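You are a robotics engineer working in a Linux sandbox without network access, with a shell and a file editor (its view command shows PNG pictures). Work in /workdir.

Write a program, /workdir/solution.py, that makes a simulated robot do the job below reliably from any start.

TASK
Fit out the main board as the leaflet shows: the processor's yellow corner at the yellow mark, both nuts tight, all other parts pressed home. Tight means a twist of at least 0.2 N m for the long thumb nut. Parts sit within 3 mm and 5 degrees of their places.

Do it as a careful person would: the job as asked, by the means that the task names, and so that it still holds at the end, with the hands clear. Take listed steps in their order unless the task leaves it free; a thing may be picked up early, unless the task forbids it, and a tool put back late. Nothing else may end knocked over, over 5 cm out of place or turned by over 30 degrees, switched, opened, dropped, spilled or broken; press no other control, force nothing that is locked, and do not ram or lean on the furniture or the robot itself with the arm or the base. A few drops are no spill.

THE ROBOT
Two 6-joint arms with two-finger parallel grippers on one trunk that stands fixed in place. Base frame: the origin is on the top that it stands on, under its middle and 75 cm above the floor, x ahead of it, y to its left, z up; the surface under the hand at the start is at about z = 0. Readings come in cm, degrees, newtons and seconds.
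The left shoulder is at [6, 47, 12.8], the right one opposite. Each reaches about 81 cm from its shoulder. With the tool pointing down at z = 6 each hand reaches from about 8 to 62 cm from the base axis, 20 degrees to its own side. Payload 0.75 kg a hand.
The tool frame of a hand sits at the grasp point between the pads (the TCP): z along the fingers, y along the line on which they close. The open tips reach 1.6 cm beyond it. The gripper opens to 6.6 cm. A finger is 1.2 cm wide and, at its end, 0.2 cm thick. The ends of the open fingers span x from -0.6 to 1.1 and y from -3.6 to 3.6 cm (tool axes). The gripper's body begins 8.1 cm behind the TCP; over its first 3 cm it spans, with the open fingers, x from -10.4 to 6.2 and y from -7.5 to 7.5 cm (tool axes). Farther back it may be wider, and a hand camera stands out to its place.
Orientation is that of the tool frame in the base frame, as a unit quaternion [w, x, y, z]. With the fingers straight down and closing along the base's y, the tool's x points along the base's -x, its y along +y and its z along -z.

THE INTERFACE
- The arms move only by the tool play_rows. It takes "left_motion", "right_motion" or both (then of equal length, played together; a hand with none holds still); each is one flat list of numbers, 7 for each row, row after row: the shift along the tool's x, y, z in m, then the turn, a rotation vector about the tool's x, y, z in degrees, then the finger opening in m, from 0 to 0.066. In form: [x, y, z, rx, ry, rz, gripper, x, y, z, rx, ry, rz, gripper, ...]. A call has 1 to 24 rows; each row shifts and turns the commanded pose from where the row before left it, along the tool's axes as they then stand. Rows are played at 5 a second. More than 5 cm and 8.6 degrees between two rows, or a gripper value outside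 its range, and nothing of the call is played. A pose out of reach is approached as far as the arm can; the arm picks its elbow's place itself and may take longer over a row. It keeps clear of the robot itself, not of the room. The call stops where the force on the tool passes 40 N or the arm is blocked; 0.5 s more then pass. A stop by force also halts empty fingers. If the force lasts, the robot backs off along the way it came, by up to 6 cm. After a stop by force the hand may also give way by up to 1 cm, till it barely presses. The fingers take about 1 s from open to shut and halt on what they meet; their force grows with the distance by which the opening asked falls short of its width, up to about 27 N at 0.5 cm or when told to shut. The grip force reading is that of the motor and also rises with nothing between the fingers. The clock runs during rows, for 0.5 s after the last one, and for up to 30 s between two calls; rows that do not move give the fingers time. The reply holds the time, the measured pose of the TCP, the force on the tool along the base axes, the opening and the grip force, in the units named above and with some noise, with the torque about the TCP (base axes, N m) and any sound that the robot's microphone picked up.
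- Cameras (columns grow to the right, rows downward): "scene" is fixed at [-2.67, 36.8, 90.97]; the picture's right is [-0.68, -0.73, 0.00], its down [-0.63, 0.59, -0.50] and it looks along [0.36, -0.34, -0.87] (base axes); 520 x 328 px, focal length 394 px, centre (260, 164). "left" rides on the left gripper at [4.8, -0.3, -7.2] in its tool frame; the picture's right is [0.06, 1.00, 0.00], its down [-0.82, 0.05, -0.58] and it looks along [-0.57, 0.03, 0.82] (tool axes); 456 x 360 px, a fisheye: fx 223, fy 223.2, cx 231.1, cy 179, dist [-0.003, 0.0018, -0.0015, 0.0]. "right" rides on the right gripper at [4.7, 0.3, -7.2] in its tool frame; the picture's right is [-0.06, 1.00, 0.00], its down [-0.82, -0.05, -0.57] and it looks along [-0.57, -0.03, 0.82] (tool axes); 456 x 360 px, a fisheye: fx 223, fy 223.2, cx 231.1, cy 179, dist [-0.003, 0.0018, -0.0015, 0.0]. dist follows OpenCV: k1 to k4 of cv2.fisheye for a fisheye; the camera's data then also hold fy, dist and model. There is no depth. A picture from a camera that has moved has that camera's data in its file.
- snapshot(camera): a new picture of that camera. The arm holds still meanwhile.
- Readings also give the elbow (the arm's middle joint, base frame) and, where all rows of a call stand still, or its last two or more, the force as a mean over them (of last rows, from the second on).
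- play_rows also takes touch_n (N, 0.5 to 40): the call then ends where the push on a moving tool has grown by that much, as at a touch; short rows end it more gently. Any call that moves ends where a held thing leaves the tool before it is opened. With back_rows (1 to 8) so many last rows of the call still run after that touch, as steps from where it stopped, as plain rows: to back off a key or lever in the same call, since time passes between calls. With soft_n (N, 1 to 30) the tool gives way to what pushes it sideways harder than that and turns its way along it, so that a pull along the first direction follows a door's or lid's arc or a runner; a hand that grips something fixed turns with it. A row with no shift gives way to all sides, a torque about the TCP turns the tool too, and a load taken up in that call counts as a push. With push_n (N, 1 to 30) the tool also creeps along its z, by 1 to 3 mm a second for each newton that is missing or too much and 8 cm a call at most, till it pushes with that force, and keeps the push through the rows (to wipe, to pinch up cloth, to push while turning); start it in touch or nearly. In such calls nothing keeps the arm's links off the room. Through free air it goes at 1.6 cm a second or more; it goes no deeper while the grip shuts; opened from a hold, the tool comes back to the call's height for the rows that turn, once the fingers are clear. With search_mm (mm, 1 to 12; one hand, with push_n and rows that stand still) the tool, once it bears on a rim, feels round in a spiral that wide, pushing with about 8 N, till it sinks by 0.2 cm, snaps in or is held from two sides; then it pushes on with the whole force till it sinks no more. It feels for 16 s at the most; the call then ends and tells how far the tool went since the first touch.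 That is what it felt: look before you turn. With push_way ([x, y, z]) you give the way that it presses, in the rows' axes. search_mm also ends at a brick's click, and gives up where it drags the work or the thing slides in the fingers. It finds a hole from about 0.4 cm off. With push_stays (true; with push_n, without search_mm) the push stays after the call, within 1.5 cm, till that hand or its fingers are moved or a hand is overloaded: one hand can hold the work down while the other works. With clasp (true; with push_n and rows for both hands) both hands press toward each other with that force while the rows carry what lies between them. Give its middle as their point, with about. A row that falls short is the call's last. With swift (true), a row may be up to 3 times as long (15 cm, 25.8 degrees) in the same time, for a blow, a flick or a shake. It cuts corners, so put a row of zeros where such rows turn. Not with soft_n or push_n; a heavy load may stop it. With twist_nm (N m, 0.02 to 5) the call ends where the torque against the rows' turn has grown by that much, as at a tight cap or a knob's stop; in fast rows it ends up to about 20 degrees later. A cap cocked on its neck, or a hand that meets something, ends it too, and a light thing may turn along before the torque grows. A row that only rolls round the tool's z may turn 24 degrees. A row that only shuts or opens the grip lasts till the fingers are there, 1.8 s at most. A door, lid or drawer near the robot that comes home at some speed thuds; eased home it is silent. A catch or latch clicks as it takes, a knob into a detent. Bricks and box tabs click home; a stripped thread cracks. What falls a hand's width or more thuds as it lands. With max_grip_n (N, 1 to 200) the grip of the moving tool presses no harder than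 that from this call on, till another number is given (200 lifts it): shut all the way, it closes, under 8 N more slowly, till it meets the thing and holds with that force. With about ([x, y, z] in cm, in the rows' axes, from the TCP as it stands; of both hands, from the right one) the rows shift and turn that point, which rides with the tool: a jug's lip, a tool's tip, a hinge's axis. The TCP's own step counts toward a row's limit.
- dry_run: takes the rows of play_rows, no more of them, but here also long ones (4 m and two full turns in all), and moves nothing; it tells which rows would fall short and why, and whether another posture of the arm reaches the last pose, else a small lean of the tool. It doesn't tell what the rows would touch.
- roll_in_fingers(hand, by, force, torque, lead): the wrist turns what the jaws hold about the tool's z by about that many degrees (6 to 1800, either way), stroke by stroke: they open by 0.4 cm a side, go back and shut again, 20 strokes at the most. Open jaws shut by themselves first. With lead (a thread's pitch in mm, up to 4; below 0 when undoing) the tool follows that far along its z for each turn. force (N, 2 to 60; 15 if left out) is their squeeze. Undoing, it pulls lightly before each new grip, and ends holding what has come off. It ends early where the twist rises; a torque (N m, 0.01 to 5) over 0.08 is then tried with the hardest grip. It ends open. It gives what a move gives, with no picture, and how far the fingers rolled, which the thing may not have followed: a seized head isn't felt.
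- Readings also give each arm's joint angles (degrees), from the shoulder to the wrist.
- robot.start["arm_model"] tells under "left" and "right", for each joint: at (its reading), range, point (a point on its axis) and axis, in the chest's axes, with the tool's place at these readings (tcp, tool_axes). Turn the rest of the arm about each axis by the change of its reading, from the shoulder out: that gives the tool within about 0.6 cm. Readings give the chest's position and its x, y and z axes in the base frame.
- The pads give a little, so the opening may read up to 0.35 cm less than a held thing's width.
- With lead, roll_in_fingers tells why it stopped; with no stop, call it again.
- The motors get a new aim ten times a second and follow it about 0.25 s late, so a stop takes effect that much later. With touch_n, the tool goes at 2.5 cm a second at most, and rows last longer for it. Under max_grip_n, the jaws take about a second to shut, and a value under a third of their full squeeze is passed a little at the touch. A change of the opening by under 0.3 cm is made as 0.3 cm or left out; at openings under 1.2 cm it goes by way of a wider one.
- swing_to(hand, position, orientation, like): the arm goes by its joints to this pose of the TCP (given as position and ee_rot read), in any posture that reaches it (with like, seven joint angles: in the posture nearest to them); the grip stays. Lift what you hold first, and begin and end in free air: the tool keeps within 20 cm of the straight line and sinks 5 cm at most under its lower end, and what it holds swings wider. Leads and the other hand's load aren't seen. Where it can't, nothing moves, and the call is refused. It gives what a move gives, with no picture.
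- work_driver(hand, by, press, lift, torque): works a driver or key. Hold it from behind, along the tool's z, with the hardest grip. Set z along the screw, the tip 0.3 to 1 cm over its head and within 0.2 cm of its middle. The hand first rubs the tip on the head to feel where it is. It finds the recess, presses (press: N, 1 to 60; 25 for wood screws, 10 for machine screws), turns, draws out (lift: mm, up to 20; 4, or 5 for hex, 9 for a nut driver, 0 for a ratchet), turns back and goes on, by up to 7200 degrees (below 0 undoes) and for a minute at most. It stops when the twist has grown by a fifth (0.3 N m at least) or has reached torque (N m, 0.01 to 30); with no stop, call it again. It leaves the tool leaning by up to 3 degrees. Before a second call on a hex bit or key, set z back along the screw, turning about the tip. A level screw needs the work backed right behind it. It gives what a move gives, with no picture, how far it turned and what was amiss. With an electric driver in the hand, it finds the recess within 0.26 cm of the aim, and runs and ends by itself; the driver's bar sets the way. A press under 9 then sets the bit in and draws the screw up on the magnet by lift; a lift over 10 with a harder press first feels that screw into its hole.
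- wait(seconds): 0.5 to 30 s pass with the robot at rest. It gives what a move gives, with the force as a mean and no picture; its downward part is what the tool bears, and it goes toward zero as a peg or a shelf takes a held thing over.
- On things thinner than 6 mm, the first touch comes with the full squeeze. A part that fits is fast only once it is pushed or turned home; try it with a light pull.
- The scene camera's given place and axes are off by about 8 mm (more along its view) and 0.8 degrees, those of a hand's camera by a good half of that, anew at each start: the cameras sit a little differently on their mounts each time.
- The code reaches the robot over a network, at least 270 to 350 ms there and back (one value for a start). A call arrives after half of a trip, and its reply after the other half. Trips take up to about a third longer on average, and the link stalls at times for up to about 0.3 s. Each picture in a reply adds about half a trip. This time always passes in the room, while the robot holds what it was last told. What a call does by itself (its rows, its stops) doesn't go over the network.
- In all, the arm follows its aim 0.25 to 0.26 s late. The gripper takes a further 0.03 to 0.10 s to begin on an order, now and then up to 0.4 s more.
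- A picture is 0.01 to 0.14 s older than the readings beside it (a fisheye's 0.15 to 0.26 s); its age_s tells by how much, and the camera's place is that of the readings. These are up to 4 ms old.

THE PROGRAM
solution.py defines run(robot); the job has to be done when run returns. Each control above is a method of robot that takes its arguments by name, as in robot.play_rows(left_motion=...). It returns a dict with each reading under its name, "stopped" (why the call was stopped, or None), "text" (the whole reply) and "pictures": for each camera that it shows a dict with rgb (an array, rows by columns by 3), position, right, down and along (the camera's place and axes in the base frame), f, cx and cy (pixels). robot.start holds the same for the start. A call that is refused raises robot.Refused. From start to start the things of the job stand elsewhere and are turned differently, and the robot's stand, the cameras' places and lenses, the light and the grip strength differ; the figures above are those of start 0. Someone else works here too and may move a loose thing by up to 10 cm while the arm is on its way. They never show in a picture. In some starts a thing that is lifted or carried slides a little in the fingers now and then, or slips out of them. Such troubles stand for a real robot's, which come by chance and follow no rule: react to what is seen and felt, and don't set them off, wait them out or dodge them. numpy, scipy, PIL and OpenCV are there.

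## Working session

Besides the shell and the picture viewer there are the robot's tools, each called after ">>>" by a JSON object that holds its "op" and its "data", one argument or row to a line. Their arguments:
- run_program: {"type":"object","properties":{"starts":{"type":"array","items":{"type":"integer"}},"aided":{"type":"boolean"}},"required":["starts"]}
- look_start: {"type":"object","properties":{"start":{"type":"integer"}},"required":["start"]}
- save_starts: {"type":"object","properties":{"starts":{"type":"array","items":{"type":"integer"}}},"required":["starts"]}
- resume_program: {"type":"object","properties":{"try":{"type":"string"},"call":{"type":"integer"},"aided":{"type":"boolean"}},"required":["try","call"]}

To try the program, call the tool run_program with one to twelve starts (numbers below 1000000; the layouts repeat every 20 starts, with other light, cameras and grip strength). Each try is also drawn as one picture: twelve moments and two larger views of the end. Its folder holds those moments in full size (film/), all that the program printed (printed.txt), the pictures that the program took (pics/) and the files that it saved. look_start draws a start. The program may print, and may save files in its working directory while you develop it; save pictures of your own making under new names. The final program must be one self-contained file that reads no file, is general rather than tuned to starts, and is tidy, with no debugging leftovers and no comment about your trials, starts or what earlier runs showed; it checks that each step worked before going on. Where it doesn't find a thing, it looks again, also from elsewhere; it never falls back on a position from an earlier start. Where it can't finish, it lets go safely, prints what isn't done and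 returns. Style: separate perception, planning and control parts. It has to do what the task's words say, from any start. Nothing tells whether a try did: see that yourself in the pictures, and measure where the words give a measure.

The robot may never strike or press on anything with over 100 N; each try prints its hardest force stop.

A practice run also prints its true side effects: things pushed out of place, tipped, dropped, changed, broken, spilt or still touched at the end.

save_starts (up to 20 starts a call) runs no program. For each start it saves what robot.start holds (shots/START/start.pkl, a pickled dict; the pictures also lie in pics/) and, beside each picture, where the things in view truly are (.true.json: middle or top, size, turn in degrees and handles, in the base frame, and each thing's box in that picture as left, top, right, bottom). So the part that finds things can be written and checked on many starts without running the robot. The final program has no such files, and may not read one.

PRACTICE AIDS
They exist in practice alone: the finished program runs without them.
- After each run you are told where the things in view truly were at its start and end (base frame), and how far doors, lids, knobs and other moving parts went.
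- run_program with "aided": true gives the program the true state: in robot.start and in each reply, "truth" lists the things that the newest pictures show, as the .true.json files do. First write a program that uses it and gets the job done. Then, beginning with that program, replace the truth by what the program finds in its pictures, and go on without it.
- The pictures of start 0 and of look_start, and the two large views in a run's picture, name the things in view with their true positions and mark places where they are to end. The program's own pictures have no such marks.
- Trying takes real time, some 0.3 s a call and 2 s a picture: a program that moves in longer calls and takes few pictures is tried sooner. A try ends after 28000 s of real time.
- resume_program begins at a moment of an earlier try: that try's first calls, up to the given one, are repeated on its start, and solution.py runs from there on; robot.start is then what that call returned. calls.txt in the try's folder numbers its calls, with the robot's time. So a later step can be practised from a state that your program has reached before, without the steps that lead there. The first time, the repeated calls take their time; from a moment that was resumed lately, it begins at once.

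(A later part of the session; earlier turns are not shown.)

```bash
cd /workdir; cat src/l_plan.py src/k_grasps.py
```

```text
# ======================================================================================
# Planning: from where a part lies to its seat
# ======================================================================================


def free_spots(room, radius):
    """Level, open places to set a part down on: the best one of each of a few zones."""
    heights, step = room.levels[0, ::5, ::5], 5 * CELL
    x, y = np.meshgrid(*(CORNER[k] + step * np.arange(heights.shape[k]) for k in (0, 1)), indexing="ij")

    def highest(image, reach):
        return cv2.dilate(image, cv2.getStructuringElement(cv2.MORPH_ELLIPSE, (2 * round(reach / step) + 1,) * 2))

    tops = room.levels[3, ::5, ::5]
    level = (highest(tops, radius + 0.5) + highest(-heights, radius + 1.0) < 0.05) & (heights < MAT_TOP + 0.05)
    crowd = sum(np.clip(highest(tops, reach) - heights - 0.5 * (reach - 2), 0, 3) / reach for reach in (2.5, 4, 6, 9))
    spots = []
    for x0, y0 in ((-20, 0), (-17, 20), (-17, -20), (2, 24), (2, -24)):
        score = np.where(level, crowd + 0.04 * np.hypot(x - x0, y - y0), np.inf)
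        best = np.unravel_index(score.argmin(), score.shape)
        spots += [np.array([x[best], y[best], heights[best]])] if score[best] < 2 else []
    return spots


@dataclass
class Move:
    """What to do next: the action, the pose of the part for it, and the hand and grasp that take it there or over."""
    cost: float
    action: str
    site: np.ndarray
    side: str
    grasp: Grasps


class Planner:
    """Finds the cheapest way to a part's seat: straight there, or with changes of grasp on the table or between the hands."""

    STAGING, HANDOVER, SHOVING = 2.0, 3.0, 3.0

    def __init__(self, eyes, scene, part, seat, rng, setbacks):
        self.eyes, self.kind, self.room, self.rng, self.setbacks = eyes, part.kind, Room(scene, part), rng, setbacks
        self.seat, self.symmetries, self.grasps = seat, part.kind.symmetries(), grasps_of(part.kind)
        self.own = {side: self.grasps.costs + self.whim(len(self.grasps)) for side in SIDES}
        self.values = {side: self.own[side] + self.seat_costs(side, self.grasps).min(0) for side in SIDES}
        self.stages, self.takers = [], None

    def whim(self, count):
        """Random extra costs, so that a new attempt need not repeat a failed one."""
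        return self.rng.uniform(0, 0.4 * self.setbacks, count)

    def site_costs(self, side, sites, grasps, scant=False):
        """What it costs to grip or let go at sites that are tilted alike, by site, symmetry and grasp.

        scant: the fingers open less, and the margins round the hand shrink."""
        turned, up, chain = grasps.turned(self.symmetries), sites[0][2, :3], self.eyes.calibration.chains[side]
        costs = np.full((len(sites), len(turned)), np.inf)
        askew = 0.72 if len(sites) == 1 else 0.14 if self.kind.rolls() else 0.25
        usable = np.flatnonzero((turned.poses[:, :3, 2] @ up < -0.45) & (np.abs(turned.poses[:, :3, 1] @ up) < askew))
        usable = usable[slips_off(self.kind, turned[usable], up)] if len(usable) else usable
        tools = np.asarray(sites)[:, None] @ turned.poses[usable]
        margin = np.minimum(*(chain.margin(self.eyes.posture(side, shift(height * Z) @ tools)) for height in (0, 3)))
        i, j = np.nonzero(margin > 1)
        gap = self.room.hand_gap(tools[i, j], turned.openings(SCANT if scant else LEEWAY)[usable[j]], -scant)
        i, j, gap = i[gap > 0], j[gap > 0], gap[gap > 0]
        gap = np.minimum(gap, self.room.hand_gap(tools[i, j], turned.widths[usable[j]], -scant))
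        cramped = self.room.hand_gap(tools[i, j], turned.openings()[usable[j]], 1) < 0
        lean = np.arccos(-tools[i, j, 2, 2].clip(-1, 1)) ** 2 + 4 * tools[i, j, 2, 1] ** 2
        cost = 1.5 * np.exp(-margin[i, j] / 7) + 0.8 * (1 - gap / 0.2).clip(0) + 0.7 * cramped + 0.4 * lean
        costs[i, usable[j]] = np.where(gap > 0, cost, np.inf)
        return costs.reshape(len(sites), len(self.symmetries), len(grasps))

    def eased_costs(self, side, sites, grasps, ways):
        """The least cost over several ways: how far above the site, whether with scant room, and what that adds."""
        return np.min([self.site_costs(side, shift(lift * Z) @ sites, grasps, scant) + extra for lift, scant, extra in ways], axis=0)

    def seat_costs(self, side, grasps):
        """What it costs to put the part in, by symmetry and grasp. Pressing does the last of the way."""
        lean = np.degrees(np.arccos(-grasps.poses[:, 2, 2].clip(-1, 1)))
        tips = grasps.poses[:, :3, :3] @ TIP + grasps.poses[:, :3, 3]
        costs = 1.0 * (lean / 45) ** 2 + 0.3 * np.linalg.norm(tips[:, :2], axis=1) + 4 * grasps.poses[:, 2, 1] ** 2
        if self.kind is NUT:
            costs = np.where((lean < 8) & (grasps.widths > 2), costs, np.inf)
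        ways = [(0, False, 0), (0.25, False, 0.4)]
        if len(grasps) == 1:
            ways.append((0.6 if self.kind is PROCESSOR else 0.3, True, 1))
        return costs + self.eased_costs(side, [self.seat], grasps, ways)[0]

    def meetings(self, side, givers):
        """Costs of handing the part over in the air, by giver and taker; and for a single giver its poses, by taker."""
        takers, first = self.takers, SIDES.index(side)
        cosine = givers.poses[:, :3, 2] @ takers.poses[:, :3, 2].T
        costs, sites = np.full(cosine.shape, np.inf), np.zeros((len(takers), 4, 4))
        i, j = np.nonzero((cosine < 0.3) & (cosine > -0.6) & slips_off(self.kind, givers, -givers.poses[:, :3, 2])[:, None])
        gap = np.concatenate([hands_gap(givers[i[k:k + 2000]], takers[j[k:k + 2000]]) for k in range(0, len(i), 2000)] + [[]])
        i, j, gap = i[gap > 0.1], j[gap > 0.1], gap[gap > 0.1]
        a, b = givers.poses[i, :3, 2], takers.poses[j, :3, 2]
        up, left = -unit(a + b), unit(b - a) * (1 - 2 * first)
        axes = np.stack([np.cross(left, up), left, up], 1)
        for pitch, roll in itertools.product((0, -25), (0, -18, 18)):
            M = np.tile(np.eye(4), (len(i), 1, 1))
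            M[:, :3, :3] = turn(Y, pitch) @ turn(X, roll) @ axes
            M[:, :3, 3] = np.array([28, 0, 19]) - M[:, :3, :3] @ self.kind.middle()
            M = self.eyes.calibration.base() @ M
            margin = np.minimum(*(self.eyes.calibration.chains[s].margin(self.eyes.posture(s, M @ G))
                                  for s, G in ((side, givers.poses[i]), (other(side), takers.poses[j]))))
            cost = np.where(margin > 10, self.HANDOVER + 3 * np.exp(-margin / 10) + (1 - gap / 0.8).clip(0), np.inf)
            better = cost < costs[i, j]
            costs[i[better], j[better]], sites[j[better]] = cost[better], M[better]
        return costs, sites

    def widen(self):
        """Takes changes of grasp into the reckoning, if they are not yet in it."""
        if self.takers is not None:
            return
        kind, grasps = self.kind, self.grasps
        spots = free_spots(self.room, np.linalg.norm(kind.solid.high - kind.middle()))
        for rest in kind.rests if spots else []:
            sites = np.array([shift(spot) @ pose(turn(Z, yaw)) @ rest for spot in spots
                              for yaw in range(0, 360 // (kind.turns if abs(rest[2, 2]) > 0.99 else 1), 45)])
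            self.stages.append((sites, self.STAGING + (0.15 / kind.firmness(rest[:3, :3])) ** 2 * (not kind.rolls()), None))
        tables = [{side: self.site_costs(side, sites, grasps).min(1) for side in SIDES} for sites, _, _ in self.stages]
        firm = (np.abs(grasps.poses[:, :3, 2]).max(1) > 0.99) & (kind is not PROCESSOR)
        self.taking = np.flatnonzero(firm & slips_off(kind, grasps, -grasps.poses[:, :3, 2]) & (grasps.costs < 1.5))
        some = self.symmetries[::max(1, kind.turns // 4)]
        self.takers, self.taking = grasps[self.taking].turned(some), np.tile(self.taking, len(some))
        pairs = {side: self.meetings(side, grasps)[0] if len(self.takers) else np.zeros((len(grasps), 0)) for side in SIDES}
        for _ in range(3):
            self.stages = [(sites, cost, np.min([(table[s] + self.values[s]).min(1) for s in SIDES], axis=0))
                           for (sites, cost, _), table in zip(self.stages, tables)]
            for side in SIDES:
                ways = [(table[side] + onward[:, None]).min(0) + cost for (_, cost, onward), table in zip(self.stages, tables)]
                ways.append((pairs[side] + self.values[other(side)][self.taking]).min(1, initial=np.inf))
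                self.values[side] = np.minimum(self.values[side], self.own[side] + np.min(ways, axis=0))

    def best(self, moves, good):
        """The cheapest of the moves that a function lists, looking at changes of grasp only if none is good."""
        move = min(moves(), key=lambda m: m.cost)
        if move.cost > good and self.takers is None:
            self.widen()
            move = min(moves(), key=lambda m: m.cost)
        return move if np.isfinite(move.cost) else None

    def pick(self, site):
        """How to take up the part where it lies."""
        tables = {side: self.eased_costs(side, [site], self.grasps, [(0, False, 0), (0, True, 2.5)])[0] for side in SIDES}

        def moves():
            for side in SIDES:
                total = tables[side] + self.values[side]
                s, g = np.unravel_index(total.argmin(), total.shape)
                yield Move(total[s, g], "pick", site @ self.symmetries[s], side, self.grasps[[g]])

        return self.best(moves, 5.0)

    def shove(self, site):
        """How to drag the part, with the shut fingertips on its top, toward a place where it can be picked up."""
        kind, room, middle = self.kind, self.room, apply(site, self.kind.middle())
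        steps = np.array([length * turn(Z, degrees) @ X for degrees in range(0, 360, 20) for length in (2, 3.5, 5)])
        outline, flat = looks_of(kind).outline + kind.middle(), settled(kind, site, room.levels[0])[0]
        sweeps = apply(site, outline) + (steps[:, None] * np.linspace(0.1, 1, 10)[:, None])[:, :, None]
        hindrance = (-room.gap(sweeps, 0)).clip(0).max(2).mean(1)
        ends = np.array([shift(step - room.gap(apply(flat, outline) + step, 0).min() * Z) @ flat for step in steps])
        self.widen()
        picks = np.min([(self.site_costs(side, ends, self.grasps).min(1) + self.values[side]).min(1) for side in SIDES], axis=0)
        costs = self.SHOVING + np.minimum(picks, 15) + 4 * hindrance + 2 * ends[:, 2, 3] + 0.2 * np.linalg.norm(steps, axis=1) + self.whim(len(steps))
        tops, size = raise_heights(np.zeros(CELLS, np.float32), kind.solid, site), kind.solid.high - kind.solid.low
        spots = middle + np.outer([0, -0.25, 0.25], site[:3, size.argmax()] * size.max())
        spots[:, 2] = cv2.dilate(tops, np.ones((7, 7)))[cell_of(spots)]
        pushes = touches(spots, range(0, 360, 30), (0, -20, 20, -40, 40), 0.0)
        pushes.poses, pushes.costs = inv(site) @ pushes.poses, 0.1 * pushes.costs + np.repeat([0, 0.5, 0.5] + self.whim(3), 60)
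        sites = np.array([site] + [shift(step) @ site for step in steps])
        reach = np.array([self.site_costs(side, sites, pushes, True)[:, 0] for side in SIDES])
        total = reach[:, :1] + reach[:, 1:] + costs[:, None] + pushes.costs
        s, k, t = np.unravel_index(total.argmin(), total.shape)
        self.setbacks += 4
        return Move(total[s, k, t], "shove", sites[k + 1], SIDES[s], pushes[[t]]) if np.isfinite(total[s, k, t]) else None

    def fetch(self, site):
        """How to get at the part where it lies: by picking it up or, if that is hard, by dragging it first."""
        move = self.pick(site)
        if move is not None and move.cost < 9.3:
            return move
        return min(filter(None, (move, self.shove(site))), key=lambda m: m.cost, default=None)

    def fasten(self):
        """How to reach the part in its seat: round a nut's head, or with both fingertips spread along the top of any other."""
        kind, size = self.kind, self.kind.solid.high - self.kind.solid.low
        yaws = 90 * (size[0] > size[1] + 0.1) + np.arange(0, 360, 15 if kind.rolls() else 360 // max(kind.turns, 2))
        if kind is NUT:
            ways = touches([NUT_GRIP * Z], yaws, [0], 2.4)
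        else:
            ways = touches([kind.solid.high[2] * Z], yaws, (0, -15, 15, -30, 30), np.clip(size[:2].max() - 1.0, 0, 5.4))
        costs = np.array([self.site_costs(side, [self.seat], ways, kind is not NUT)[0, 0] for side in SIDES]) + ways.costs
        s, t = np.unravel_index(costs.argmin(), costs.shape)
        return Move(costs[s, t], "fasten", self.seat, SIDES[s], ways[[t]]) if np.isfinite(costs[s, t]) else None

    def onward(self, side, grasp, misses):
        """What to do with the part when it is held so, and has missed its seat so often."""
        def moves():
            costs = self.seat_costs(side, grasp)[:, 0] + misses ** 2
            yield Move(costs.min(), "seat", self.seat @ self.symmetries[costs.argmin()], side, grasp)
            for sites, cost, values in self.stages:
                ways = [(0, False, 0), (0.3, False, 0.7), (0.9, True, 4)]
                total = self.eased_costs(side, sites, grasp, ways)[..., 0] + np.minimum(values, 30)[:, None] + cost
                k, s = np.unravel_index(total.argmin(), total.shape)
                yield Move(total[k, s], "stage", sites[k] @ self.symmetries[s], side, grasp)
            if self.takers is not None and len(self.takers):
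                costs, sites = self.meetings(side, grasp)
                total = costs[0] + self.values[other(side)][self.taking]
                k = total.argmin()
                yield Move(total[k], "hand over", sites[k], other(side), self.takers[[k]])

        return self.best(moves, 4.5)
# ======================================================================================
# Planning: ways to hold a part
# ======================================================================================

LEEWAY, SCANT = 0.8, 0.45
NUT_GRIP = 2.75
NEAR_TIPS = HAND_GRADES <= 3
PAD = np.array([(x, 0, TIP[2] - back) for x in np.linspace(-0.05, 0.75, 5) for back in np.arange(0.05, 1.5, 0.15)])


@dataclass
class Grasps:
    """Poses of the tool in a part's frame, with the widths between the fingers and what each grasp costs."""
    poses: np.ndarray
    widths: np.ndarray
    costs: np.ndarray

    def __len__(self):
        return len(self.widths)

    def __getitem__(self, index):
        return Grasps(self.poses[index], self.widths[index], self.costs[index])

    def openings(self, leeway=LEEWAY):
        return np.minimum(self.widths + leeway, WIDEST)

    def turned(self, symmetries):
        """These grasps for each of the part's symmetries, one after the other."""
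        count = len(symmetries)
        return Grasps((symmetries[:, None] @ self.poses).reshape(-1, 4, 4), np.tile(self.widths, count), np.tile(self.costs, count))


def clearances(solid, points):
    return solid.clearance(points.reshape(-1, 3)).reshape(points.shape[:-1])


def pad_contact(solid, poses, widths, pad=PAD, dent=0.1):
    """The share of the worse pad that lies on the part."""
    pads = pad + np.multiply.outer(np.outer(widths / 2 - dent, [-1, 1]), Y)[:, :, None]
    points = np.einsum("nij,nspj->nspi", poses[:, :3, :3], pads) + poses[:, None, None, :3, 3]
    return (clearances(solid, points) < 0.03).mean(2).min(1)


@functools.cache
def grasps_of(kind):
    """The ways to hold a kind of part. A round one is held firmly only where it is met well inside the pads."""
    rows = []
    for (middle, axis, width), sign, degrees, bite in itertools.product(kind.grips, (-1, 1), range(0, 360, 15), (-0.3, 0, 0.25, 0.55, 0.9)):
        along = turn(axis, degrees) @ (Y if abs(axis[2]) > 0.9 else -Z)
        R = np.c_[np.cross(sign * axis, along), sign * axis, along]
        rows.append((pose(R, middle + bite * along - R @ TIP), width))
    poses, widths = (np.array(column) for column in zip(*rows))
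    contact = pad_contact(kind.solid, poses, widths)
    firm = pad_contact(kind.solid, poses, widths, PAD[PAD[:, 2] < TIP[2] - 0.15], 0.01) if kind.rolls() else contact
    free = (clearances(kind.solid, skin(poses, widths + 0.2)) - 0.6 * (HAND_GRADES == 5)).min(1) > 0.07
    return Grasps(poses, widths, 0.25 / (firm + 0.1))[free & (contact > 0.07)]


def touches(points, yaws, leans, width):
    """Ways to set the fingertips down on one of some points, with the hand turned and leaning by some angles."""
    poses = []
    for point, yaw, lean in itertools.product(points, yaws, leans):
        R = turn(Z, yaw) @ DOWN @ turn(Y, lean)
        poses.append(pose(R, point - R @ (TIP - 0.5 * np.sign(R[2, 0].round(3)) * X)))
    return Grasps(np.array(poses), np.full(len(poses), width), 20 * (1 + np.array(poses)[:, 2, 2]))


def slips_off(kind, grasps, ways):
    """Whether the opened fingers come off the part without touching it, along the given ways in its frame."""
    points = skin(grasps.poses, grasps.openings())[:, NEAR_TIPS]
    ways = np.broadcast_to(ways, (len(grasps), 3))[:, None]
    return np.min([clearances(kind.solid, points + d * ways).min(1) for d in (0.25, 0.5, 0.8, 1.2, 1.8, 2.6)], axis=0) > 0.12


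def hand_balls(grasps):
    """Middles of balls that cover the hand, in the part's frame, and their radii."""
    rows = []
    for back in (0.35, 1.1, 2.0, 3.1, 4.5, 6.2, 8.2):
        x0, x1, y0, y1 = (np.interp(back, TIP[2] - FINGER[:, 0], FINGER[:, k]) for k in range(1, 5))
        rows += [((x0 + x1) / 2, s * (y0 + y1) / 2, TIP[2] - back, s, 0.55 * (x1 - x0)) for s in (-1, 1)]
    rows += [(0, y, -9, 0, 3.4) for y in (-5.5, 0, 5.5)] + [(0, 0, z, 0, 4.5) for z in (-14, -20)]
    rows = np.array(rows + [(5.3, 0, -8.5, 0, 2), (-9, 0, -12, 0, 3.6), (-5.5, 0, -12.5, 0, 3)], np.float32)
    local = rows[:, :3] + np.outer(grasps.widths / 2 + 0.4, rows[:, 3])[..., None] * Y
    return (local @ np.swapaxes(grasps.poses[:, :3, :3], 1, 2) + grasps.poses[:, None, :3, 3]).astype(np.float32), rows[:, 4]


def hands_gap(first, second):
    """How far apart two hands stay, for pairs of grasps on one part."""
    (a, radii), (b, _) = hand_balls(first), hand_balls(second)
    squares = (a ** 2).sum(2)[:, :, None] + (b ** 2).sum(2)[:, None] - 2 * a @ np.swapaxes(b, 1, 2)
    return (np.sqrt(np.maximum(squares, 0)) - 1.1 * (radii[:, None] + radii)).min((1, 2))


def showing(eyes, room, hold, starts, rng):
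    """Postures, by side, in which one hand shows what it holds to the other hand's camera, or None.

    A slip shows best from the side, and the turn of the beeper's foot from obliquely below."""
    count, kind, side, base = 1200, hold.part.kind, hold.side, eyes.calibration.base()
    place, mount, tools, postures = apply(base, (28, 0, 20)), eyes.calibration.mount(other(side)), {}, {}
    points = {side: apply(hold.carried(np.eye(4)), kind.middle()), other(side): apply(mount, unit([0, -0.25, 1]) * (12 + looks_of(kind).radius))}
    for hand, lean in zip(SIDES, (-1, 1)):
        M = np.tile(np.eye(4), (count, 1, 1))
        leans = Rotation.from_rotvec(rng.normal((lean, -0.2, 0), 0.25, (count, 3))).as_matrix()
        M[:, :3, :3] = base[:3, :3] @ leans @ about(2, rng.uniform(-np.pi, np.pi, count)) @ DOWN
        M[:, :3, 3] = place - M[:, :3, :3] @ points[hand]
        q = eyes.posture(hand, M)
        usable = (eyes.calibration.chains[hand].margin(q) > 8) & (room.hand_gap(M, WIDEST, 2) > 1)
        tools[hand], postures[hand] = M[usable], q[usable]
    ways = np.einsum("ikl,jk->ijl", tools[side][:, :3, :3], unit((tools[other(side)] @ mount)[:, :3, 3] - place))
    score = 0.8 * np.abs(ways[..., 1]) + 0.6 * ways[..., 2] - 2 * (kind is BEEPER) * np.abs(ways @ hold.grasp.poses[0][2, :3] + 0.6)
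    efforts = {hand: 0.04 * np.abs(postures[hand] - starts[hand]).max(1) for hand in SIDES}
    order = np.argsort(efforts[side][:, None] + efforts[other(side)] - score, axis=None)
    for i, j in np.transpose(np.unravel_index(order[:6000:20], score.shape)):
        path = eyes.tool(other(side), between_postures([starts[other(side)], postures[other(side)][j]], 0.1))
        if hands_gap(Grasps(tools[side][[i]], hold.grasp.widths, None), Grasps(path, np.full(len(path), WIDEST), None)).min() > 1.2:
            return {side: postures[side][i], other(side): postures[other(side)][j]}
    return None
```

```bash
cd /workdir; cat src/p_arm.py src/q_worker.py
```

```text
# ======================================================================================
# Control: one arm
# ======================================================================================


class Trouble(Exception):
    """A step did not work out."""


class Arm:
    """Drives one arm through postures, allowing for the joints' sag and for the slack that their friction leaves."""

    LEVER = np.array([50, 50, 35, 20, 20, 5])
    STIFFNESS = np.array([300, 300, 260, 100, 90, 10])
    SAG = np.radians([0, 0.158, 0.135, 0.7, 0.5, 0])

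    def __init__(self, robot, side, chain):
        self.robot, self.side, self.chain = robot, side, chain
        self.snapped = False
        self.read(robot.start)
        self.aim, self.bias, self.extra, self.way = self.q.copy(), np.zeros(6), np.zeros(6), np.zeros(6)
        self.opening = WIDEST

    def read(self, reply):
        self.reply = reply
        self.q = self.chain.inverse(read_pose(reply, self.side))
        self.width = reply[self.side + "_width"]
        for sound in re.findall("snap|pop", reply["text"].partition("heard")[2]):
            self.snapped = sound == "snap"

    def slack(self, q):
        return np.radians([0.1, 0.13 + 0.1 * self.chain.load(q)[1], 0.38, 0.12, 0.14, 0.15])

    def neutral(self, q):
        """The aim that holds a posture with no joint about to slip."""
        return q + self.bias - self.SAG * self.chain.load(q)

    def rows(self, aims, still):
        """One row for each aim, or several where it is too far for one."""
        rows = []
        for start, end in zip([self.aim, *aims], aims):
            leap = inv(self.chain.forward(start)) @ self.chain.forward(end)
            poses = self.chain.forward(np.linspace(start, end, 2 + int(max(np.linalg.norm(leap[:3, 3]) / 4.6, angle(leap) / 8.3))))
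            steps = [inv(A) @ B for A, B in zip(poses, poses[1:])]
            rows += [np.round([*step[:3, 3] / 100, *np.degrees(rotvec(step)), self.opening / 100], 8) for step in steps]
        return rows + [[0, 0, 0, 0, 0, 0, self.opening / 100]] * still

    def play(self, aims, still=1, **options):
        """Goes through aims and stands still for some rows; tells whether all of them ran."""
        aims = np.clip(np.reshape(aims, (-1, 6)), self.chain.low + 0.005, self.chain.high - 0.005)
        rows = self.rows(aims, still)
        for first in range(0, len(rows), 24):
            motion = [float(value) for row in rows[first:first + 24] for value in row]
            self.read(self.robot.play_rows(**{self.side + "_motion": motion}, **options))
            if self.reply["stopped"]:
                self.aim = self.q.copy()
                return False
            if "out of reach" in self.reply["text"]:
                self.relax()
                return False
        self.aim = aims[-1] if len(aims) else self.aim
        return True

    def follow(self, path, pace=3.5, free=True):
        """Moves through the postures of a path, at no more than pace cm a row; in free air it learns from how far it fell short."""
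        start, slack = self.q.copy(), self.slack(path[-1])
        joint, way, leads = start, np.zeros(6), []
        postures = between_postures([start] + list(path), 0.004)
        for q in postures:
            moved = np.abs(q - joint) * self.LEVER > 0.03
            way, joint = np.where(moved, np.sign(q - joint), way), np.where(moved, q, joint)
            self.extra = self.extra * ((way == self.way) | (way == 0))
            leads.append(np.where(way * (q - joint) > 0, 0, joint - q) + way * (slack + self.extra))
        aims, last, chosen = between_postures([self.aim, *(self.neutral(postures) + leads)], 0.006), self.chain.forward(self.aim), []
        for k, M in enumerate(self.chain.forward(aims)[:-1]):
            if np.linalg.norm(M[:3, 3] - last[:3, 3]) > pace or angle(inv(last) @ M) > min(6.5, 3 * pace + 1):
                chosen, last = chosen + [k], M
        if not self.play(aims[chosen + [-1]]):
            return False
        short, far = np.clip(path[-1] - self.q, -0.02, 0.02) * (way != 0) * free, np.abs(path[-1] - start) > 0.03
        self.bias += 0.3 * short * far
        self.extra = np.clip(self.extra + np.where(far, 0.4, 0.6) * way * short, -0.6 * slack, 0.012)
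        self.way = np.where(way != 0, way, self.way)
        return True

    def relax(self):
        """Commands the present pose outright: the arm stops bearing on anything, and its aim is known again."""
        self.aim = self.neutral(self.q)
        M = self.chain.forward(self.aim)
        x, y, z, w = Rotation.from_matrix(M[:3, :3]).as_quat().tolist()
        self.read(self.robot.swing_to(hand=self.side, position=M[:3, 3].tolist(), orientation=[w, x, y, z],
                                      like=self.reply[self.side + "_joint angles"]))

    def grip(self, opening):
        self.opening = opening
        self.play([], 2)

    def give(self, force):
        """How far the joints' aims must lead for the fingertips to push straight down with a force."""
        heights = (self.chain.forward(self.q + 1e-4 * np.eye(7, 6)) @ [*TIP, 1])[:, 2]
        return force * (heights[6] - heights[:6]) / 1e-2 / self.STIFFNESS

    def bear(self, goal, force):
        """Heads for a posture, pushes straight down there and eases off again."""
        lead, rest = self.give(force), self.neutral(goal)
        loaded = rest + lead + 0.5 * np.sign(lead) * self.slack(goal)
        self.play([*np.linspace(self.aim, rest, 3)[1:], *np.linspace(rest, loaded, 5)[1:], loaded, loaded, loaded, rest])

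    def twist(self, postures, torque):
        """Gives the fingers time, then goes through postures; tells whether the twist rose to the torque on the way."""
        aims = self.neutral(postures)
        return not self.play([aims[0]] * 3 + list(aims[1:]), twist_nm=torque) and "torque grew" in self.reply["text"]

    def torque(self):
        """The twist that the hand puts on what it holds, about the tool's z."""
        return -self.chain.forward(self.q)[:3, 2] @ self.reply[self.side + "_ft_torque"]
# ======================================================================================
# Control: looking and moving
# ======================================================================================

SURVEY = {"left": [(0, 4), (0, 2), (13, 4), (13, 18), (12, 31), (-2, 32), (-2, 19), (-18, 31), (-19, 17), (-19, 3)],
          "right": [(0, -5), (0, -4), (13, -12), (12, -29), (1, -32), (0, -19), (-13, -25), (-19, -7)]}


class Body:
    """Both arms with their cameras. One arm works at a time, while the other waits at its own side."""

    def __init__(self, robot):
        start = robot.start
        chains = {side: Chain(start["arm_model"][side], np.array(start["chest position"])) for side in SIDES}
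        self.robot, self.eyes, self.scene = robot, Eyes(start, chains), Scene()
        self.arms = {side: Arm(robot, side, chains[side]) for side in SIDES}
        self.rests = {side: chains[side].inverse(pose(turn(Z, -s * 30) @ DOWN, (30, s * 33, 24))) for side, s in zip(SIDES, (1, -1))}
        self.rng = np.random.default_rng(0)
        self.hold = None

    def tool(self, side):
        return self.eyes.tool(side, self.arms[side].q)

    def picture(self, side):
        return self.robot.snapshot(camera=side)["pictures"][side]

    def look(self, side):
        if self.hold:
            self.hold.part.pose = self.hold.carried(self.tool(self.hold.side))
        picture, width = self.picture(side), self.arms[side].width
        moved = self.eyes.board_shift(side, picture, width, self.scene.bodies() + [self.hand(other(side))])
        if moved is not None:
            self.scene.slide(inv(moved))
            self.eyes.calibration.slide(inv(moved))
        return self.eyes.develop(side, picture, width, self.scene.kit, self.scene.bodies() + [self.hand(other(side))])

    def hand(self, side):
        return Solid(HAND_BODY + finger_pieces(self.arms[side].width), 100), self.tool(side)

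    def holds(self, side):
        return self.hold is not None and self.hold.side == side

    def room(self):
        return Room(self.scene, self.hold and self.hold.part)

    def swing(self, side, goal):
        arm, load = self.arms[side], None
        if self.holds(side):
            load = self.hold.carried(np.eye(4))
            load = apply(load, looks_of(self.hold.part.kind).outline + self.hold.part.kind.middle())
        if not arm.follow(route(self.eyes, self.room(), side, arm.q, goal, max(arm.opening, arm.width), load)):
            raise Trouble("the arm was stopped on its way")

    def park(self, side):
        if np.abs(self.arms[side].q - self.rests[side]).max() > 0.1:
            self.swing(side, self.rests[side])

    def travel(self, side, goal):
        """Takes one arm to a posture, after the other has made way."""
        self.park(other(side))
        self.swing(side, goal)

    def glide(self, side, M, pace=1.5):
        """Moves the tool straight to a pose."""
        now = self.tool(side)
        count = 1 + int(max(np.linalg.norm(M[:3, 3] - now[:3, 3]) / 0.7, angle(inv(now) @ M) / 4))
        path = self.eyes.posture(side, np.array([blend(now, M, s) for s in np.linspace(0, 1, count + 1)[1:]]))
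        if not np.isfinite(path).all():
            raise Trouble("the place is out of reach")
        if not self.arms[side].follow(path, pace):
            raise Trouble("the hand was stopped")
        if np.linalg.norm(self.tool(side)[:3, 3] - M[:3, 3]) > 1.5:
            self.arms[side].relax()
            raise Trouble("the hand was held up")

    def trim(self, side, grip, goal, joints=(3, 4)):
        """Takes up the last error of a frame, in which the tool has the pose grip, with the wrist and perhaps the elbow.

        The wrist alone corrects only sideways; the shoulder's friction makes it too coarse for such steps."""
        arm, joints = self.arms[side], list(joints)
        weights = np.array([1, 1, 2 in joints, 2, 2, 2])
        errors = weights * [difference(goal, M @ inv(grip)) for M in self.eyes.tool(side, arm.q + 1e-3 * np.eye(7, 6)[joints + [6]])]
        step = np.linalg.lstsq((errors[-1] - errors[:-1]).T / 1e-3, errors[-1], rcond=None)[0]
        if not arm.follow([arm.q + step @ np.eye(6)[joints]], 0.3):
            raise Trouble("the hand was stopped")

    def steer(self, side, postures, point, places):
        """The postures with the wrist turned so that a point of the tool is over the given places."""
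        def ground(q):
            return (self.eyes.tool(side, q) @ [*point, 1])[..., :2]

        slopes = (ground(postures[0] + 1e-3 * np.eye(6)[3:5]) - ground(postures[0])) / 1e-3
        return postures + (places - ground(postures)) @ np.linalg.solve(slopes, np.eye(6)[3:5])

    def approach(self, side, M, stops, way=Z):
        """Moves in on a pose by steps that end so far before it, each taking up the error that the last one left."""
        for k, distance in enumerate(stops):
            left = (self.tool(side)[:3, 3] - M[:3, 3]) @ way
            if left > distance + 0.08:
                self.glide(side, shift(distance * way) @ M, 1.0 if k == 0 else 0.4)

    def rise(self, side, height):
        """Lifts the tool straight up, as far as the arm reaches."""
        M, chain = self.tool(side), self.arms[side].chain
        while height > 1 and chain.margin(self.eyes.posture(side, shift(height * Z) @ M)) < -0.5:
            height -= 0.5
        self.glide(side, shift(height * Z) @ M, 0.8)

    def find_kit(self):
        for side in SIDES:
            self.eyes.see_fingers(side, self.robot.start["pictures"][side], self.arms[side].width)
            self.arms[side].relax()
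        self.arms["right"].follow([self.rests["right"]])
        arm = self.arms["left"]
        for x, y in ((34, 8), (30, 18), (30, -2), (38, 0), (26, 8)):
            arm.follow([arm.chain.inverse(pose(turn(Y, 15) @ DOWN, (x, y, 19)))])
            picture = self.picture("left")
            if self.eyes.find_stand("left", picture, arm.width):
                self.eyes.develop("left", picture, arm.width, KIT, [])
                return
        raise Trouble("the board is not to be seen")

    def survey(self):
        """Views of the whole work place. Each picture is developed anew once all of them have taught the calibration."""
        room, taken = self.room(), []
        for side in SIDES:
            ways = []
            for x, y in SURVEY[side]:
                target, arm = np.array([x, y, 2.0]), self.arms[side]
                goal = viewpoint(self.eyes, room, side, arm.q, target, 21, ways[-2:], self.rng, 1.6, 9)
                if goal is not None:
                    self.travel(side, goal)
                    picture = self.picture(side)
                    view = self.eyes.develop(side, picture, arm.width, self.scene.kit, self.scene.bodies())
                    ways.append(unit(view.pose[:3, 3] - target))
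                    taken.append((side, picture, arm.width, self.scene.kit, self.scene.bodies(), not view.located))
        return [self.eyes.develop(*shot) for shot in taken]

    def close_views(self, place, count, distance):
        """Views of a place from different sides, taken by the nearer hand as far as it can."""
        views, room = [], self.room()
        sides = SIDES if apply(inv(self.eyes.calibration.base()), place)[1] > 0 else SIDES[::-1]
        for _ in range(count):
            ways = [unit(view.pose[:3, 3] - place) for view in views]
            for side in sides:
                goal = viewpoint(self.eyes, room, side, self.arms[side].q, place, distance, ways, self.rng)
                if goal is not None:
                    self.arms[side].opening = WIDEST
                    self.travel(side, goal)
                    views.append(self.look(side))
                    break
        return views

    def locate(self, part):
        """Makes sure of where a part is: looks closely at the place where it may be, and failing that everywhere."""
        views, looked, shunned, surveyed = [], [], [], False
        for least in (0.9, 0.75, 0.68, 0.66, 0.64, 0.62, 0.6, 0.6, 0.6):
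            enough = part.place is None or sum(np.linalg.norm(part.place - place) < 4 for place in looked) > 1
            if part.sure or (part.pose is not None and enough):
                return
            if not enough:
                looked.append(part.place)
                views += self.close_views(part.place, 2, 19 if part.pose is None else 13)
            elif not surveyed:
                views, surveyed = views + self.survey(), True
            elif part.place is not None:
                shunned.append(part.place)
            if part.pose is not None:
                part.lose()
            find_parts(self.scene, [part], views, self.rng, least, shunned)
        if part.pose is None:
            find_parts(self.scene, [part], views, self.rng, 0.5)
        if part.pose is None:
            raise Trouble("the part is not to be found")
```

```bash
cd /workdir; cat src/r_skills.py src/s_fitting.py
```

```text
# ======================================================================================
# Control: handling the parts
# ======================================================================================

HOVER = 3.0


class Hands(Body):
    """Takes parts up, sets them down and hands them over."""

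    def close_on(self, side, part, grasp):
        arm, tool, opening = self.arms[side], self.tool(side), self.arms[side].opening
        arm.grip(0.0)
        if not -0.45 < arm.width - grasp.widths[0] < 0.25:
            if arm.width < 0.2:
                part.ghosts.append(part.middle())
            arm.grip(opening)
            raise Trouble("the fingers did not meet the part as they should")
        return Hold(side, part, grasp, tool)

    def still_holds(self):
        hold = self.hold
        return self.arms[hold.side].width > max(hold.grasp.widths[0] - 0.6, 0.25)

    def see_held(self, watched=False):
        """Looks at the held part, with the other hand's camera too if that watches it; tells whether its pose is clear."""
        hold, side = self.hold, self.hold.side
        if not self.still_holds():
            raise Trouble("the part has left the fingers")
        views, bodies = [self.look(side)], self.scene.surroundings(hold.part)
        if watched:
            views.append(self.look(other(side)))
            bodies += [self.hand(hand) for hand in SIDES]
            align_to_fingers(views[1], self.tool(side), self.arms[side].width, bodies + [(hold.part.kind.solid, hold.part.pose)])
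        clear = hold.update(views, bodies, self.tool(side))
        hold.doubtful = not clear or (hold.doubtful and not watched)
        return clear

    def inspect(self):
        """Shows the held part to the other hand's camera. If its pose stays in doubt, it had better be set down."""
        hold, watcher = self.hold, other(self.hold.side)
        self.park(watcher)
        self.arms[watcher].opening = WIDEST
        postures = showing(self.eyes, self.room(), hold, {side: arm.q for side, arm in self.arms.items()}, self.rng)
        for side in (hold.side, watcher) if postures else ():
            self.swing(side, postures[side])
        hold.misses += not (postures and self.see_held(True))
        hold.doubtful, hold.alarms = False, hold.alarms + 1

    def see_resting(self, side, part):
        """Checks with a new picture that a part is where it is thought to be."""
        if not confirm(self.scene, part, self.look(side)):
            part.lose()
            raise Trouble("the part is not where it should be")

    def pick(self, part, move):
        side, grasp = move.side, move.grasp
        part.pose = move.site
        target = part.pose @ grasp.poses[0]
        self.arms[side].opening = Room(self.scene, part).opening_for(target, grasp, 1.8)
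        self.travel(side, self.eyes.posture(side, shift(HOVER * Z) @ target))
        self.see_resting(side, part)
        if has_strayed(part.pose @ grasp.poses[0], target):
            return
        part.doubt()
        self.approach(side, part.pose @ grasp.poses[0], (1.3, 0.45, 0, 0))
        self.hold, part.fast = self.close_on(side, part, grasp), False
        self.rise(side, HOVER)
        self.see_held()

    def shove(self, part, move):
        side, arm = move.side, self.arms[move.side]
        arm.opening, start = 0.0, part.pose @ move.grasp.poses[0]
        self.travel(side, self.eyes.posture(side, shift(HOVER * Z) @ start))
        self.approach(side, start, (1.2, 0.2))
        part.pose = move.site
        part.doubt()
        shares = np.linspace(-0.25, 1, 11)
        path = self.eyes.posture(side, np.array([blend(start, move.site @ move.grasp.poses[0], max(s, 0)) for s in shares]))
        if not arm.follow(path + np.outer(np.interp(shares, (-0.25, 0), (0, 4)), arm.give(1)), 0.3, free=False):
            raise Trouble("the hand was stopped")
        self.rise(side, HOVER)

    def release(self):
        hold, tool = self.hold, self.tool(self.hold.side)
        opening = self.room().opening_for(shift(0.2 * Z) @ tool, hold.grasp, LEEWAY)
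        self.hold, hold.part.pose = None, hold.carried(tool)
        hold.part.doubt()
        self.arms[hold.side].grip(opening)

    def hover_over(self, site, height):
        """Carries the held part over a site; tells whether it still sits in the fingers as was reckoned."""
        hold, target = self.hold, self.hold.tool_for(site)
        self.travel(hold.side, self.eyes.posture(hold.side, shift(height * Z) @ target))
        return self.see_held() and not has_strayed(hold.tool_for(site), target)

    def lowest_lift(self, site):
        """How near to a site the fingers let the held part be lowered."""
        lifts = np.arange(0, 1.0, 0.05)
        tools = np.array([shift(lift * Z) @ self.hold.tool_for(site) for lift in lifts[:-1]])
        return lifts[np.argmax(np.r_[self.room().hand_gap(tools, self.hold.grasp.widths[0], -1), 0] >= 0)]

    def stage(self, site):
        hold = self.hold
        if self.hover_over(site, 2.2):
            self.approach(hold.side, hold.tool_for(site), self.lowest_lift(site) + np.array([0.8, 0.25, -0.1]))
            self.release()
            self.rise(hold.side, HOVER)
            self.see_resting(hold.side, hold.part)

    def hand_over(self, move):
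        hold, taker, grasp = self.hold, move.side, move.grasp
        part, giver = hold.part, hold.side
        self.travel(giver, self.eyes.posture(giver, hold.tool_for(move.site)))
        self.see_held()
        target = part.pose @ grasp.poses[0]
        back = -target[:3, 2]
        self.arms[taker].opening = min(grasp.widths[0] + 1.2, WIDEST)
        self.swing(taker, self.eyes.posture(taker, shift(7 * back) @ target))
        self.approach(taker, target, (3.5,), back)
        view = self.look(taker)
        fit = fit_pose([view], part.kind.solid, part.pose, self.scene.surroundings(part) + [self.hand(giver)], spread(0.15, 1.5))
        part.pose = fit.pose if fit.match > 0.45 else part.pose
        self.approach(taker, part.pose @ grasp.poses[0], (1.5, 0.5, 0), back)
        try:
            self.hold = self.close_on(taker, part, grasp)
            self.arms[giver].grip(hold.grasp.openings()[0])
        finally:
            empty = other(self.hold.side)
            self.glide(empty, self.tool(empty) @ shift(-6 * Z))
        self.see_held(True)

    def recover(self):
        """Brings the hands into free air and settles what they hold."""
        hold = self.hold
        if hold and not self.still_holds():
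            hold.part.pose = hold.carried(self.tool(hold.side))
            hold.part.lose()
            self.hold = None
        for side, arm in self.arms.items():
            if not self.holds(side) and arm.opening < arm.width - 0.3:
                arm.grip(min(arm.width + LEEWAY, WIDEST))
            if self.room().hand_gap(self.tool(side)[None], arm.width, 2)[0] < 1 or self.holds(side):
                self.rise(side, 2.0)
        if self.hold:
            self.see_held()
# ======================================================================================
# Control: putting the parts in
# ======================================================================================

NUT_OPENING, SEATED, TIGHT = 3.3, 0.2, 0.32

# Tries at a socket: the turn in degrees, the spiral's radius and the force. A round part's turn is not known so well.
TRIES = [(0, 0.22, 3), (0, 0.34, 5)]
ROUND_TRIES = [(yaw, 0.22, 4) for yaw in (0, 6, -6, 12, -12)]


class Fitter(Hands):
    """Lays, presses and screws parts into their seats."""

    def offset(self, site):
        """Where the held part's foot is, counted from its seat."""
        return self.hold.carried(self.tool(self.hold.side))[:3, 3] - site[:3, 3]

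    def line_up(self, site, height):
        """Lowers the held part till its foot is centred at a height over its seat."""
        hold = self.hold
        self.approach(hold.side, hold.tool_for(site), (height + 0.5, height))
        for _ in range(3):
            if np.linalg.norm(self.offset(site)[:2]) > 0.05:
                self.trim(hold.side, hold.grasp.poses[0], site)

    def lay_in(self, site):
        """Lowers a loose-fitting part between its guides, as far as the fingers can go."""
        hold, lowest = self.hold, self.lowest_lift(site)
        for _ in range(3):
            self.line_up(site, max(hold.part.kind.entry, lowest) + 0.2)
            self.approach(hold.side, hold.tool_for(site), (lowest,))
            if self.offset(site)[2] < lowest + 0.2 and np.linalg.norm(self.offset(site)[:2]) < 0.15:
                return

    def wriggle(self, site, radius, force):
        """Lets the held part bear lightly on its socket's rim, while the wrist leads its foot round in a spiral."""
        hold = self.hold
        arm, share = self.arms[hold.side], np.linspace(0, 1, 73)[1:]
        heights = np.interp(share, (0, 0.1), (self.offset(site)[2], min(hold.part.kind.entry - 0.05, self.offset(site)[2])))
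        radii = np.interp(share, (0.15, 0.25, 0.88, 1), (0, 0.05, radius, 0))
        places = site[:2, 3] + radii[:, None] * np.c_[np.cos(28 * share), np.sin(28 * share)]
        postures = self.eyes.posture(hold.side, np.array([shift(height * Z) for height in heights]) @ hold.tool_for(site))
        postures = self.steer(hold.side, postures, inv(hold.grasp.poses[0])[:3, 3], places)
        if not arm.follow(postures + np.outer(np.interp(share, (0.1, 0.25), (0, force)), arm.give(1)), 0.1, free=False):
            raise Trouble("the hand was stopped")

    def is_in(self, site, height):
        """Looks whether the held part stands upright in its socket, with its foot below a height over its seat."""
        clear, offset = self.see_held(), self.offset(site)
        return clear and offset[2] < height and np.linalg.norm(offset[:2]) < 0.3 and self.hold.part.pose[2, 2] > 0.98

    def press(self, side, target, forces):
        """Pushes the tool down toward a pose, harder step by step till it snaps or gets there, and takes up its sideways drift."""
        arm, drift = self.arms[side], np.zeros(3)
        for force in forces:
            if not arm.snapped and apply(self.tool(side), TIP)[2] > apply(target, TIP)[2] + 0.05:
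                arm.bear(self.eyes.posture(side, shift(-drift) @ target), force)
                drift += np.clip(apply(self.tool(side), TIP) - apply(target, TIP), -0.3, 0.3) * [1, 1, 0]

    def feel_in(self, site):
        """Feels the held part into its socket and pushes it on; tells whether it may be let go."""
        hold = self.hold
        kind, arm = hold.part.kind, self.arms[hold.side]
        arm.snapped = False
        for attempt, (yaw, radius, force) in enumerate(ROUND_TRIES if kind is BEEPER else TRIES):
            turned, target = site @ pose(turn(Z, yaw)), hold.tool_for(site)
            if attempt:
                self.rise(hold.side, 1.2)
                if not self.see_held() or has_strayed(hold.tool_for(site), target):
                    return False
            self.line_up(turned, kind.entry + 0.3)
            self.wriggle(turned, radius, force)
            if self.offset(site)[2] < kind.entry - 0.1 and np.linalg.norm(self.offset(site)[:2]) < 0.38:
                self.press(hold.side, hold.tool_for(turned), kind.forces)
            if arm.snapped or ((hold.part.misses or not kind.snaps()) and kind is not BEEPER and self.is_in(site, kind.entry - 0.3)):
                return True
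            if self.offset(site)[2] < 0.2 or np.linalg.norm(self.offset(site)[:2]) > 0.38:
                return False
        if kind is BEEPER:
            hold.weigh_rolls(1.0 * (np.minimum(ROLLS, 90 - ROLLS) < 18))
        return False

    def put_in(self, site):
        hold = self.hold
        side, part = hold.side, hold.part
        part.hints["seat"] = site
        if part.kind is NUT:
            site = self.wound_back(site)
        if not self.hover_over(site, part.kind.entry + 1.5):
            return
        if part.kind is PROCESSOR:
            self.lay_in(site)
        elif not self.feel_in(site):
            hold.miss()
            raise Trouble("the part did not go into its socket")
        if part.kind is NUT:
            self.screw_on(side, part, site)
        else:
            self.release()
        self.withdraw(side, part, site)

    def withdraw(self, side, part, site):
        """Takes the hand off a part at its seat and checks on the part; one that has snapped in and not popped out again is home."""
        self.rise(side, HOVER)
        if self.arms[side].snapped and part.kind.snaps():
            part.pose, part.fast, part.sure = site, True, True
        else:
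            self.see_resting(side, part)

    def fasten(self, part, move):
        """Screws or presses home a part that stands loose in its socket."""
        side, arm, target = move.side, self.arms[move.side], move.site @ move.grasp.poses[0]
        arm.opening, arm.snapped = NUT_OPENING if part.kind is NUT else move.grasp.widths[0], False
        self.travel(side, self.eyes.posture(side, shift(HOVER * Z) @ target))
        self.see_resting(side, part)
        part.doubt()
        if part.kind is NUT:
            self.approach(side, target, (2.0, 1.0, 0.3))
            self.screw_on(side, part, move.site)
        else:
            height = part.pose[2, 3] - move.site[2, 3]
            self.approach(side, target, (height + 0.7, height + 0.15))
            self.trim(side, shift(-TIP), target @ shift(TIP))
            self.press(side, target, part.kind.forces + (part.kind.forces[-1] + 5,))
        self.withdraw(side, part, move.site)

    def straddle(self, side, site):
        """Sets the open fingers round the nut's head, with their tips just above the heat sink."""
        for _ in range(6):
            tips = self.tool(side) @ shift(TIP)
            goal = pose(between(tips[:3, 2], -Z) @ tips[:3, :3], site[:3, 3] + NUT_GRIP * Z)
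            error = difference(tips, goal)
            if np.linalg.norm(error[:2]) > 0.5:
                self.rise(side, 2.0)
                self.approach(side, goal @ shift(-TIP), (1.6, 0.6))
            elif abs(error[2]) > 0.5 or np.linalg.norm(error[3:]) > 0.035:
                self.glide(side, goal @ shift(-TIP), 0.4)
            elif abs(error[2]) > 0.2:
                self.trim(side, shift(-TIP), goal, (2, 3, 4))
            else:
                return

    def wound_back(self, site):
        """The held nut's seat, turned so that the wrist has most of a stroke before it."""
        side = self.hold.side
        roll = self.eyes.posture(side, self.hold.tool_for(site))[5]
        return site @ pose(turn(Z, np.degrees(roll - self.arms[side].chain.low[5] - 0.6)))

    def orbit(self, side, site, end, point=TIP):
        """Postures that turn the last joint to an angle, while a point of the tool stays over the site."""
        q = self.arms[side].q
        return self.steer(side, np.linspace(q, np.r_[q[:5], end], 2 + int(abs(end - q[5]) / 0.14)), point, site[:2, 3])

    def tighten(self, side, site):
        """Turns the gripped nut on in small steps, since a stop on torque springs back; tells whether it bears the full twist."""
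        arm = self.arms[side]
        for _ in range(16):
            if arm.q[5] > arm.chain.high[5] - 0.15 or not arm.play([arm.neutral(self.orbit(side, site, arm.q[5] + 0.1)[-1])], 3):
                break
            if arm.torque() > TIGHT:
                return True
        return False

    def screw_on(self, side, part, site):
        """Turns a nut, which the hand holds or straddles, stroke by stroke till it is tight."""
        arm = self.arms[side]
        part.pose = site
        part.doubt()
        for _ in range(12):
            pivot = apply(self.hold.carried(np.eye(4)), 2.0 * Z) if self.hold else TIP
            if not self.hold:
                self.straddle(side, site)
                arm.twist(self.orbit(side, site, arm.chain.low[5] + 0.15), SEATED)
                self.straddle(side, site)
            self.hold, arm.opening = None, 0.0
            part.fast = arm.twist(self.orbit(side, site, arm.chain.high[5] - 0.15, pivot), SEATED) and self.tighten(side, site)
            if arm.width < 1.9 or part.fast:
                break
            arm.opening = NUT_OPENING
            arm.play([arm.neutral(arm.q)], 2)
        arm.grip(NUT_OPENING)
```

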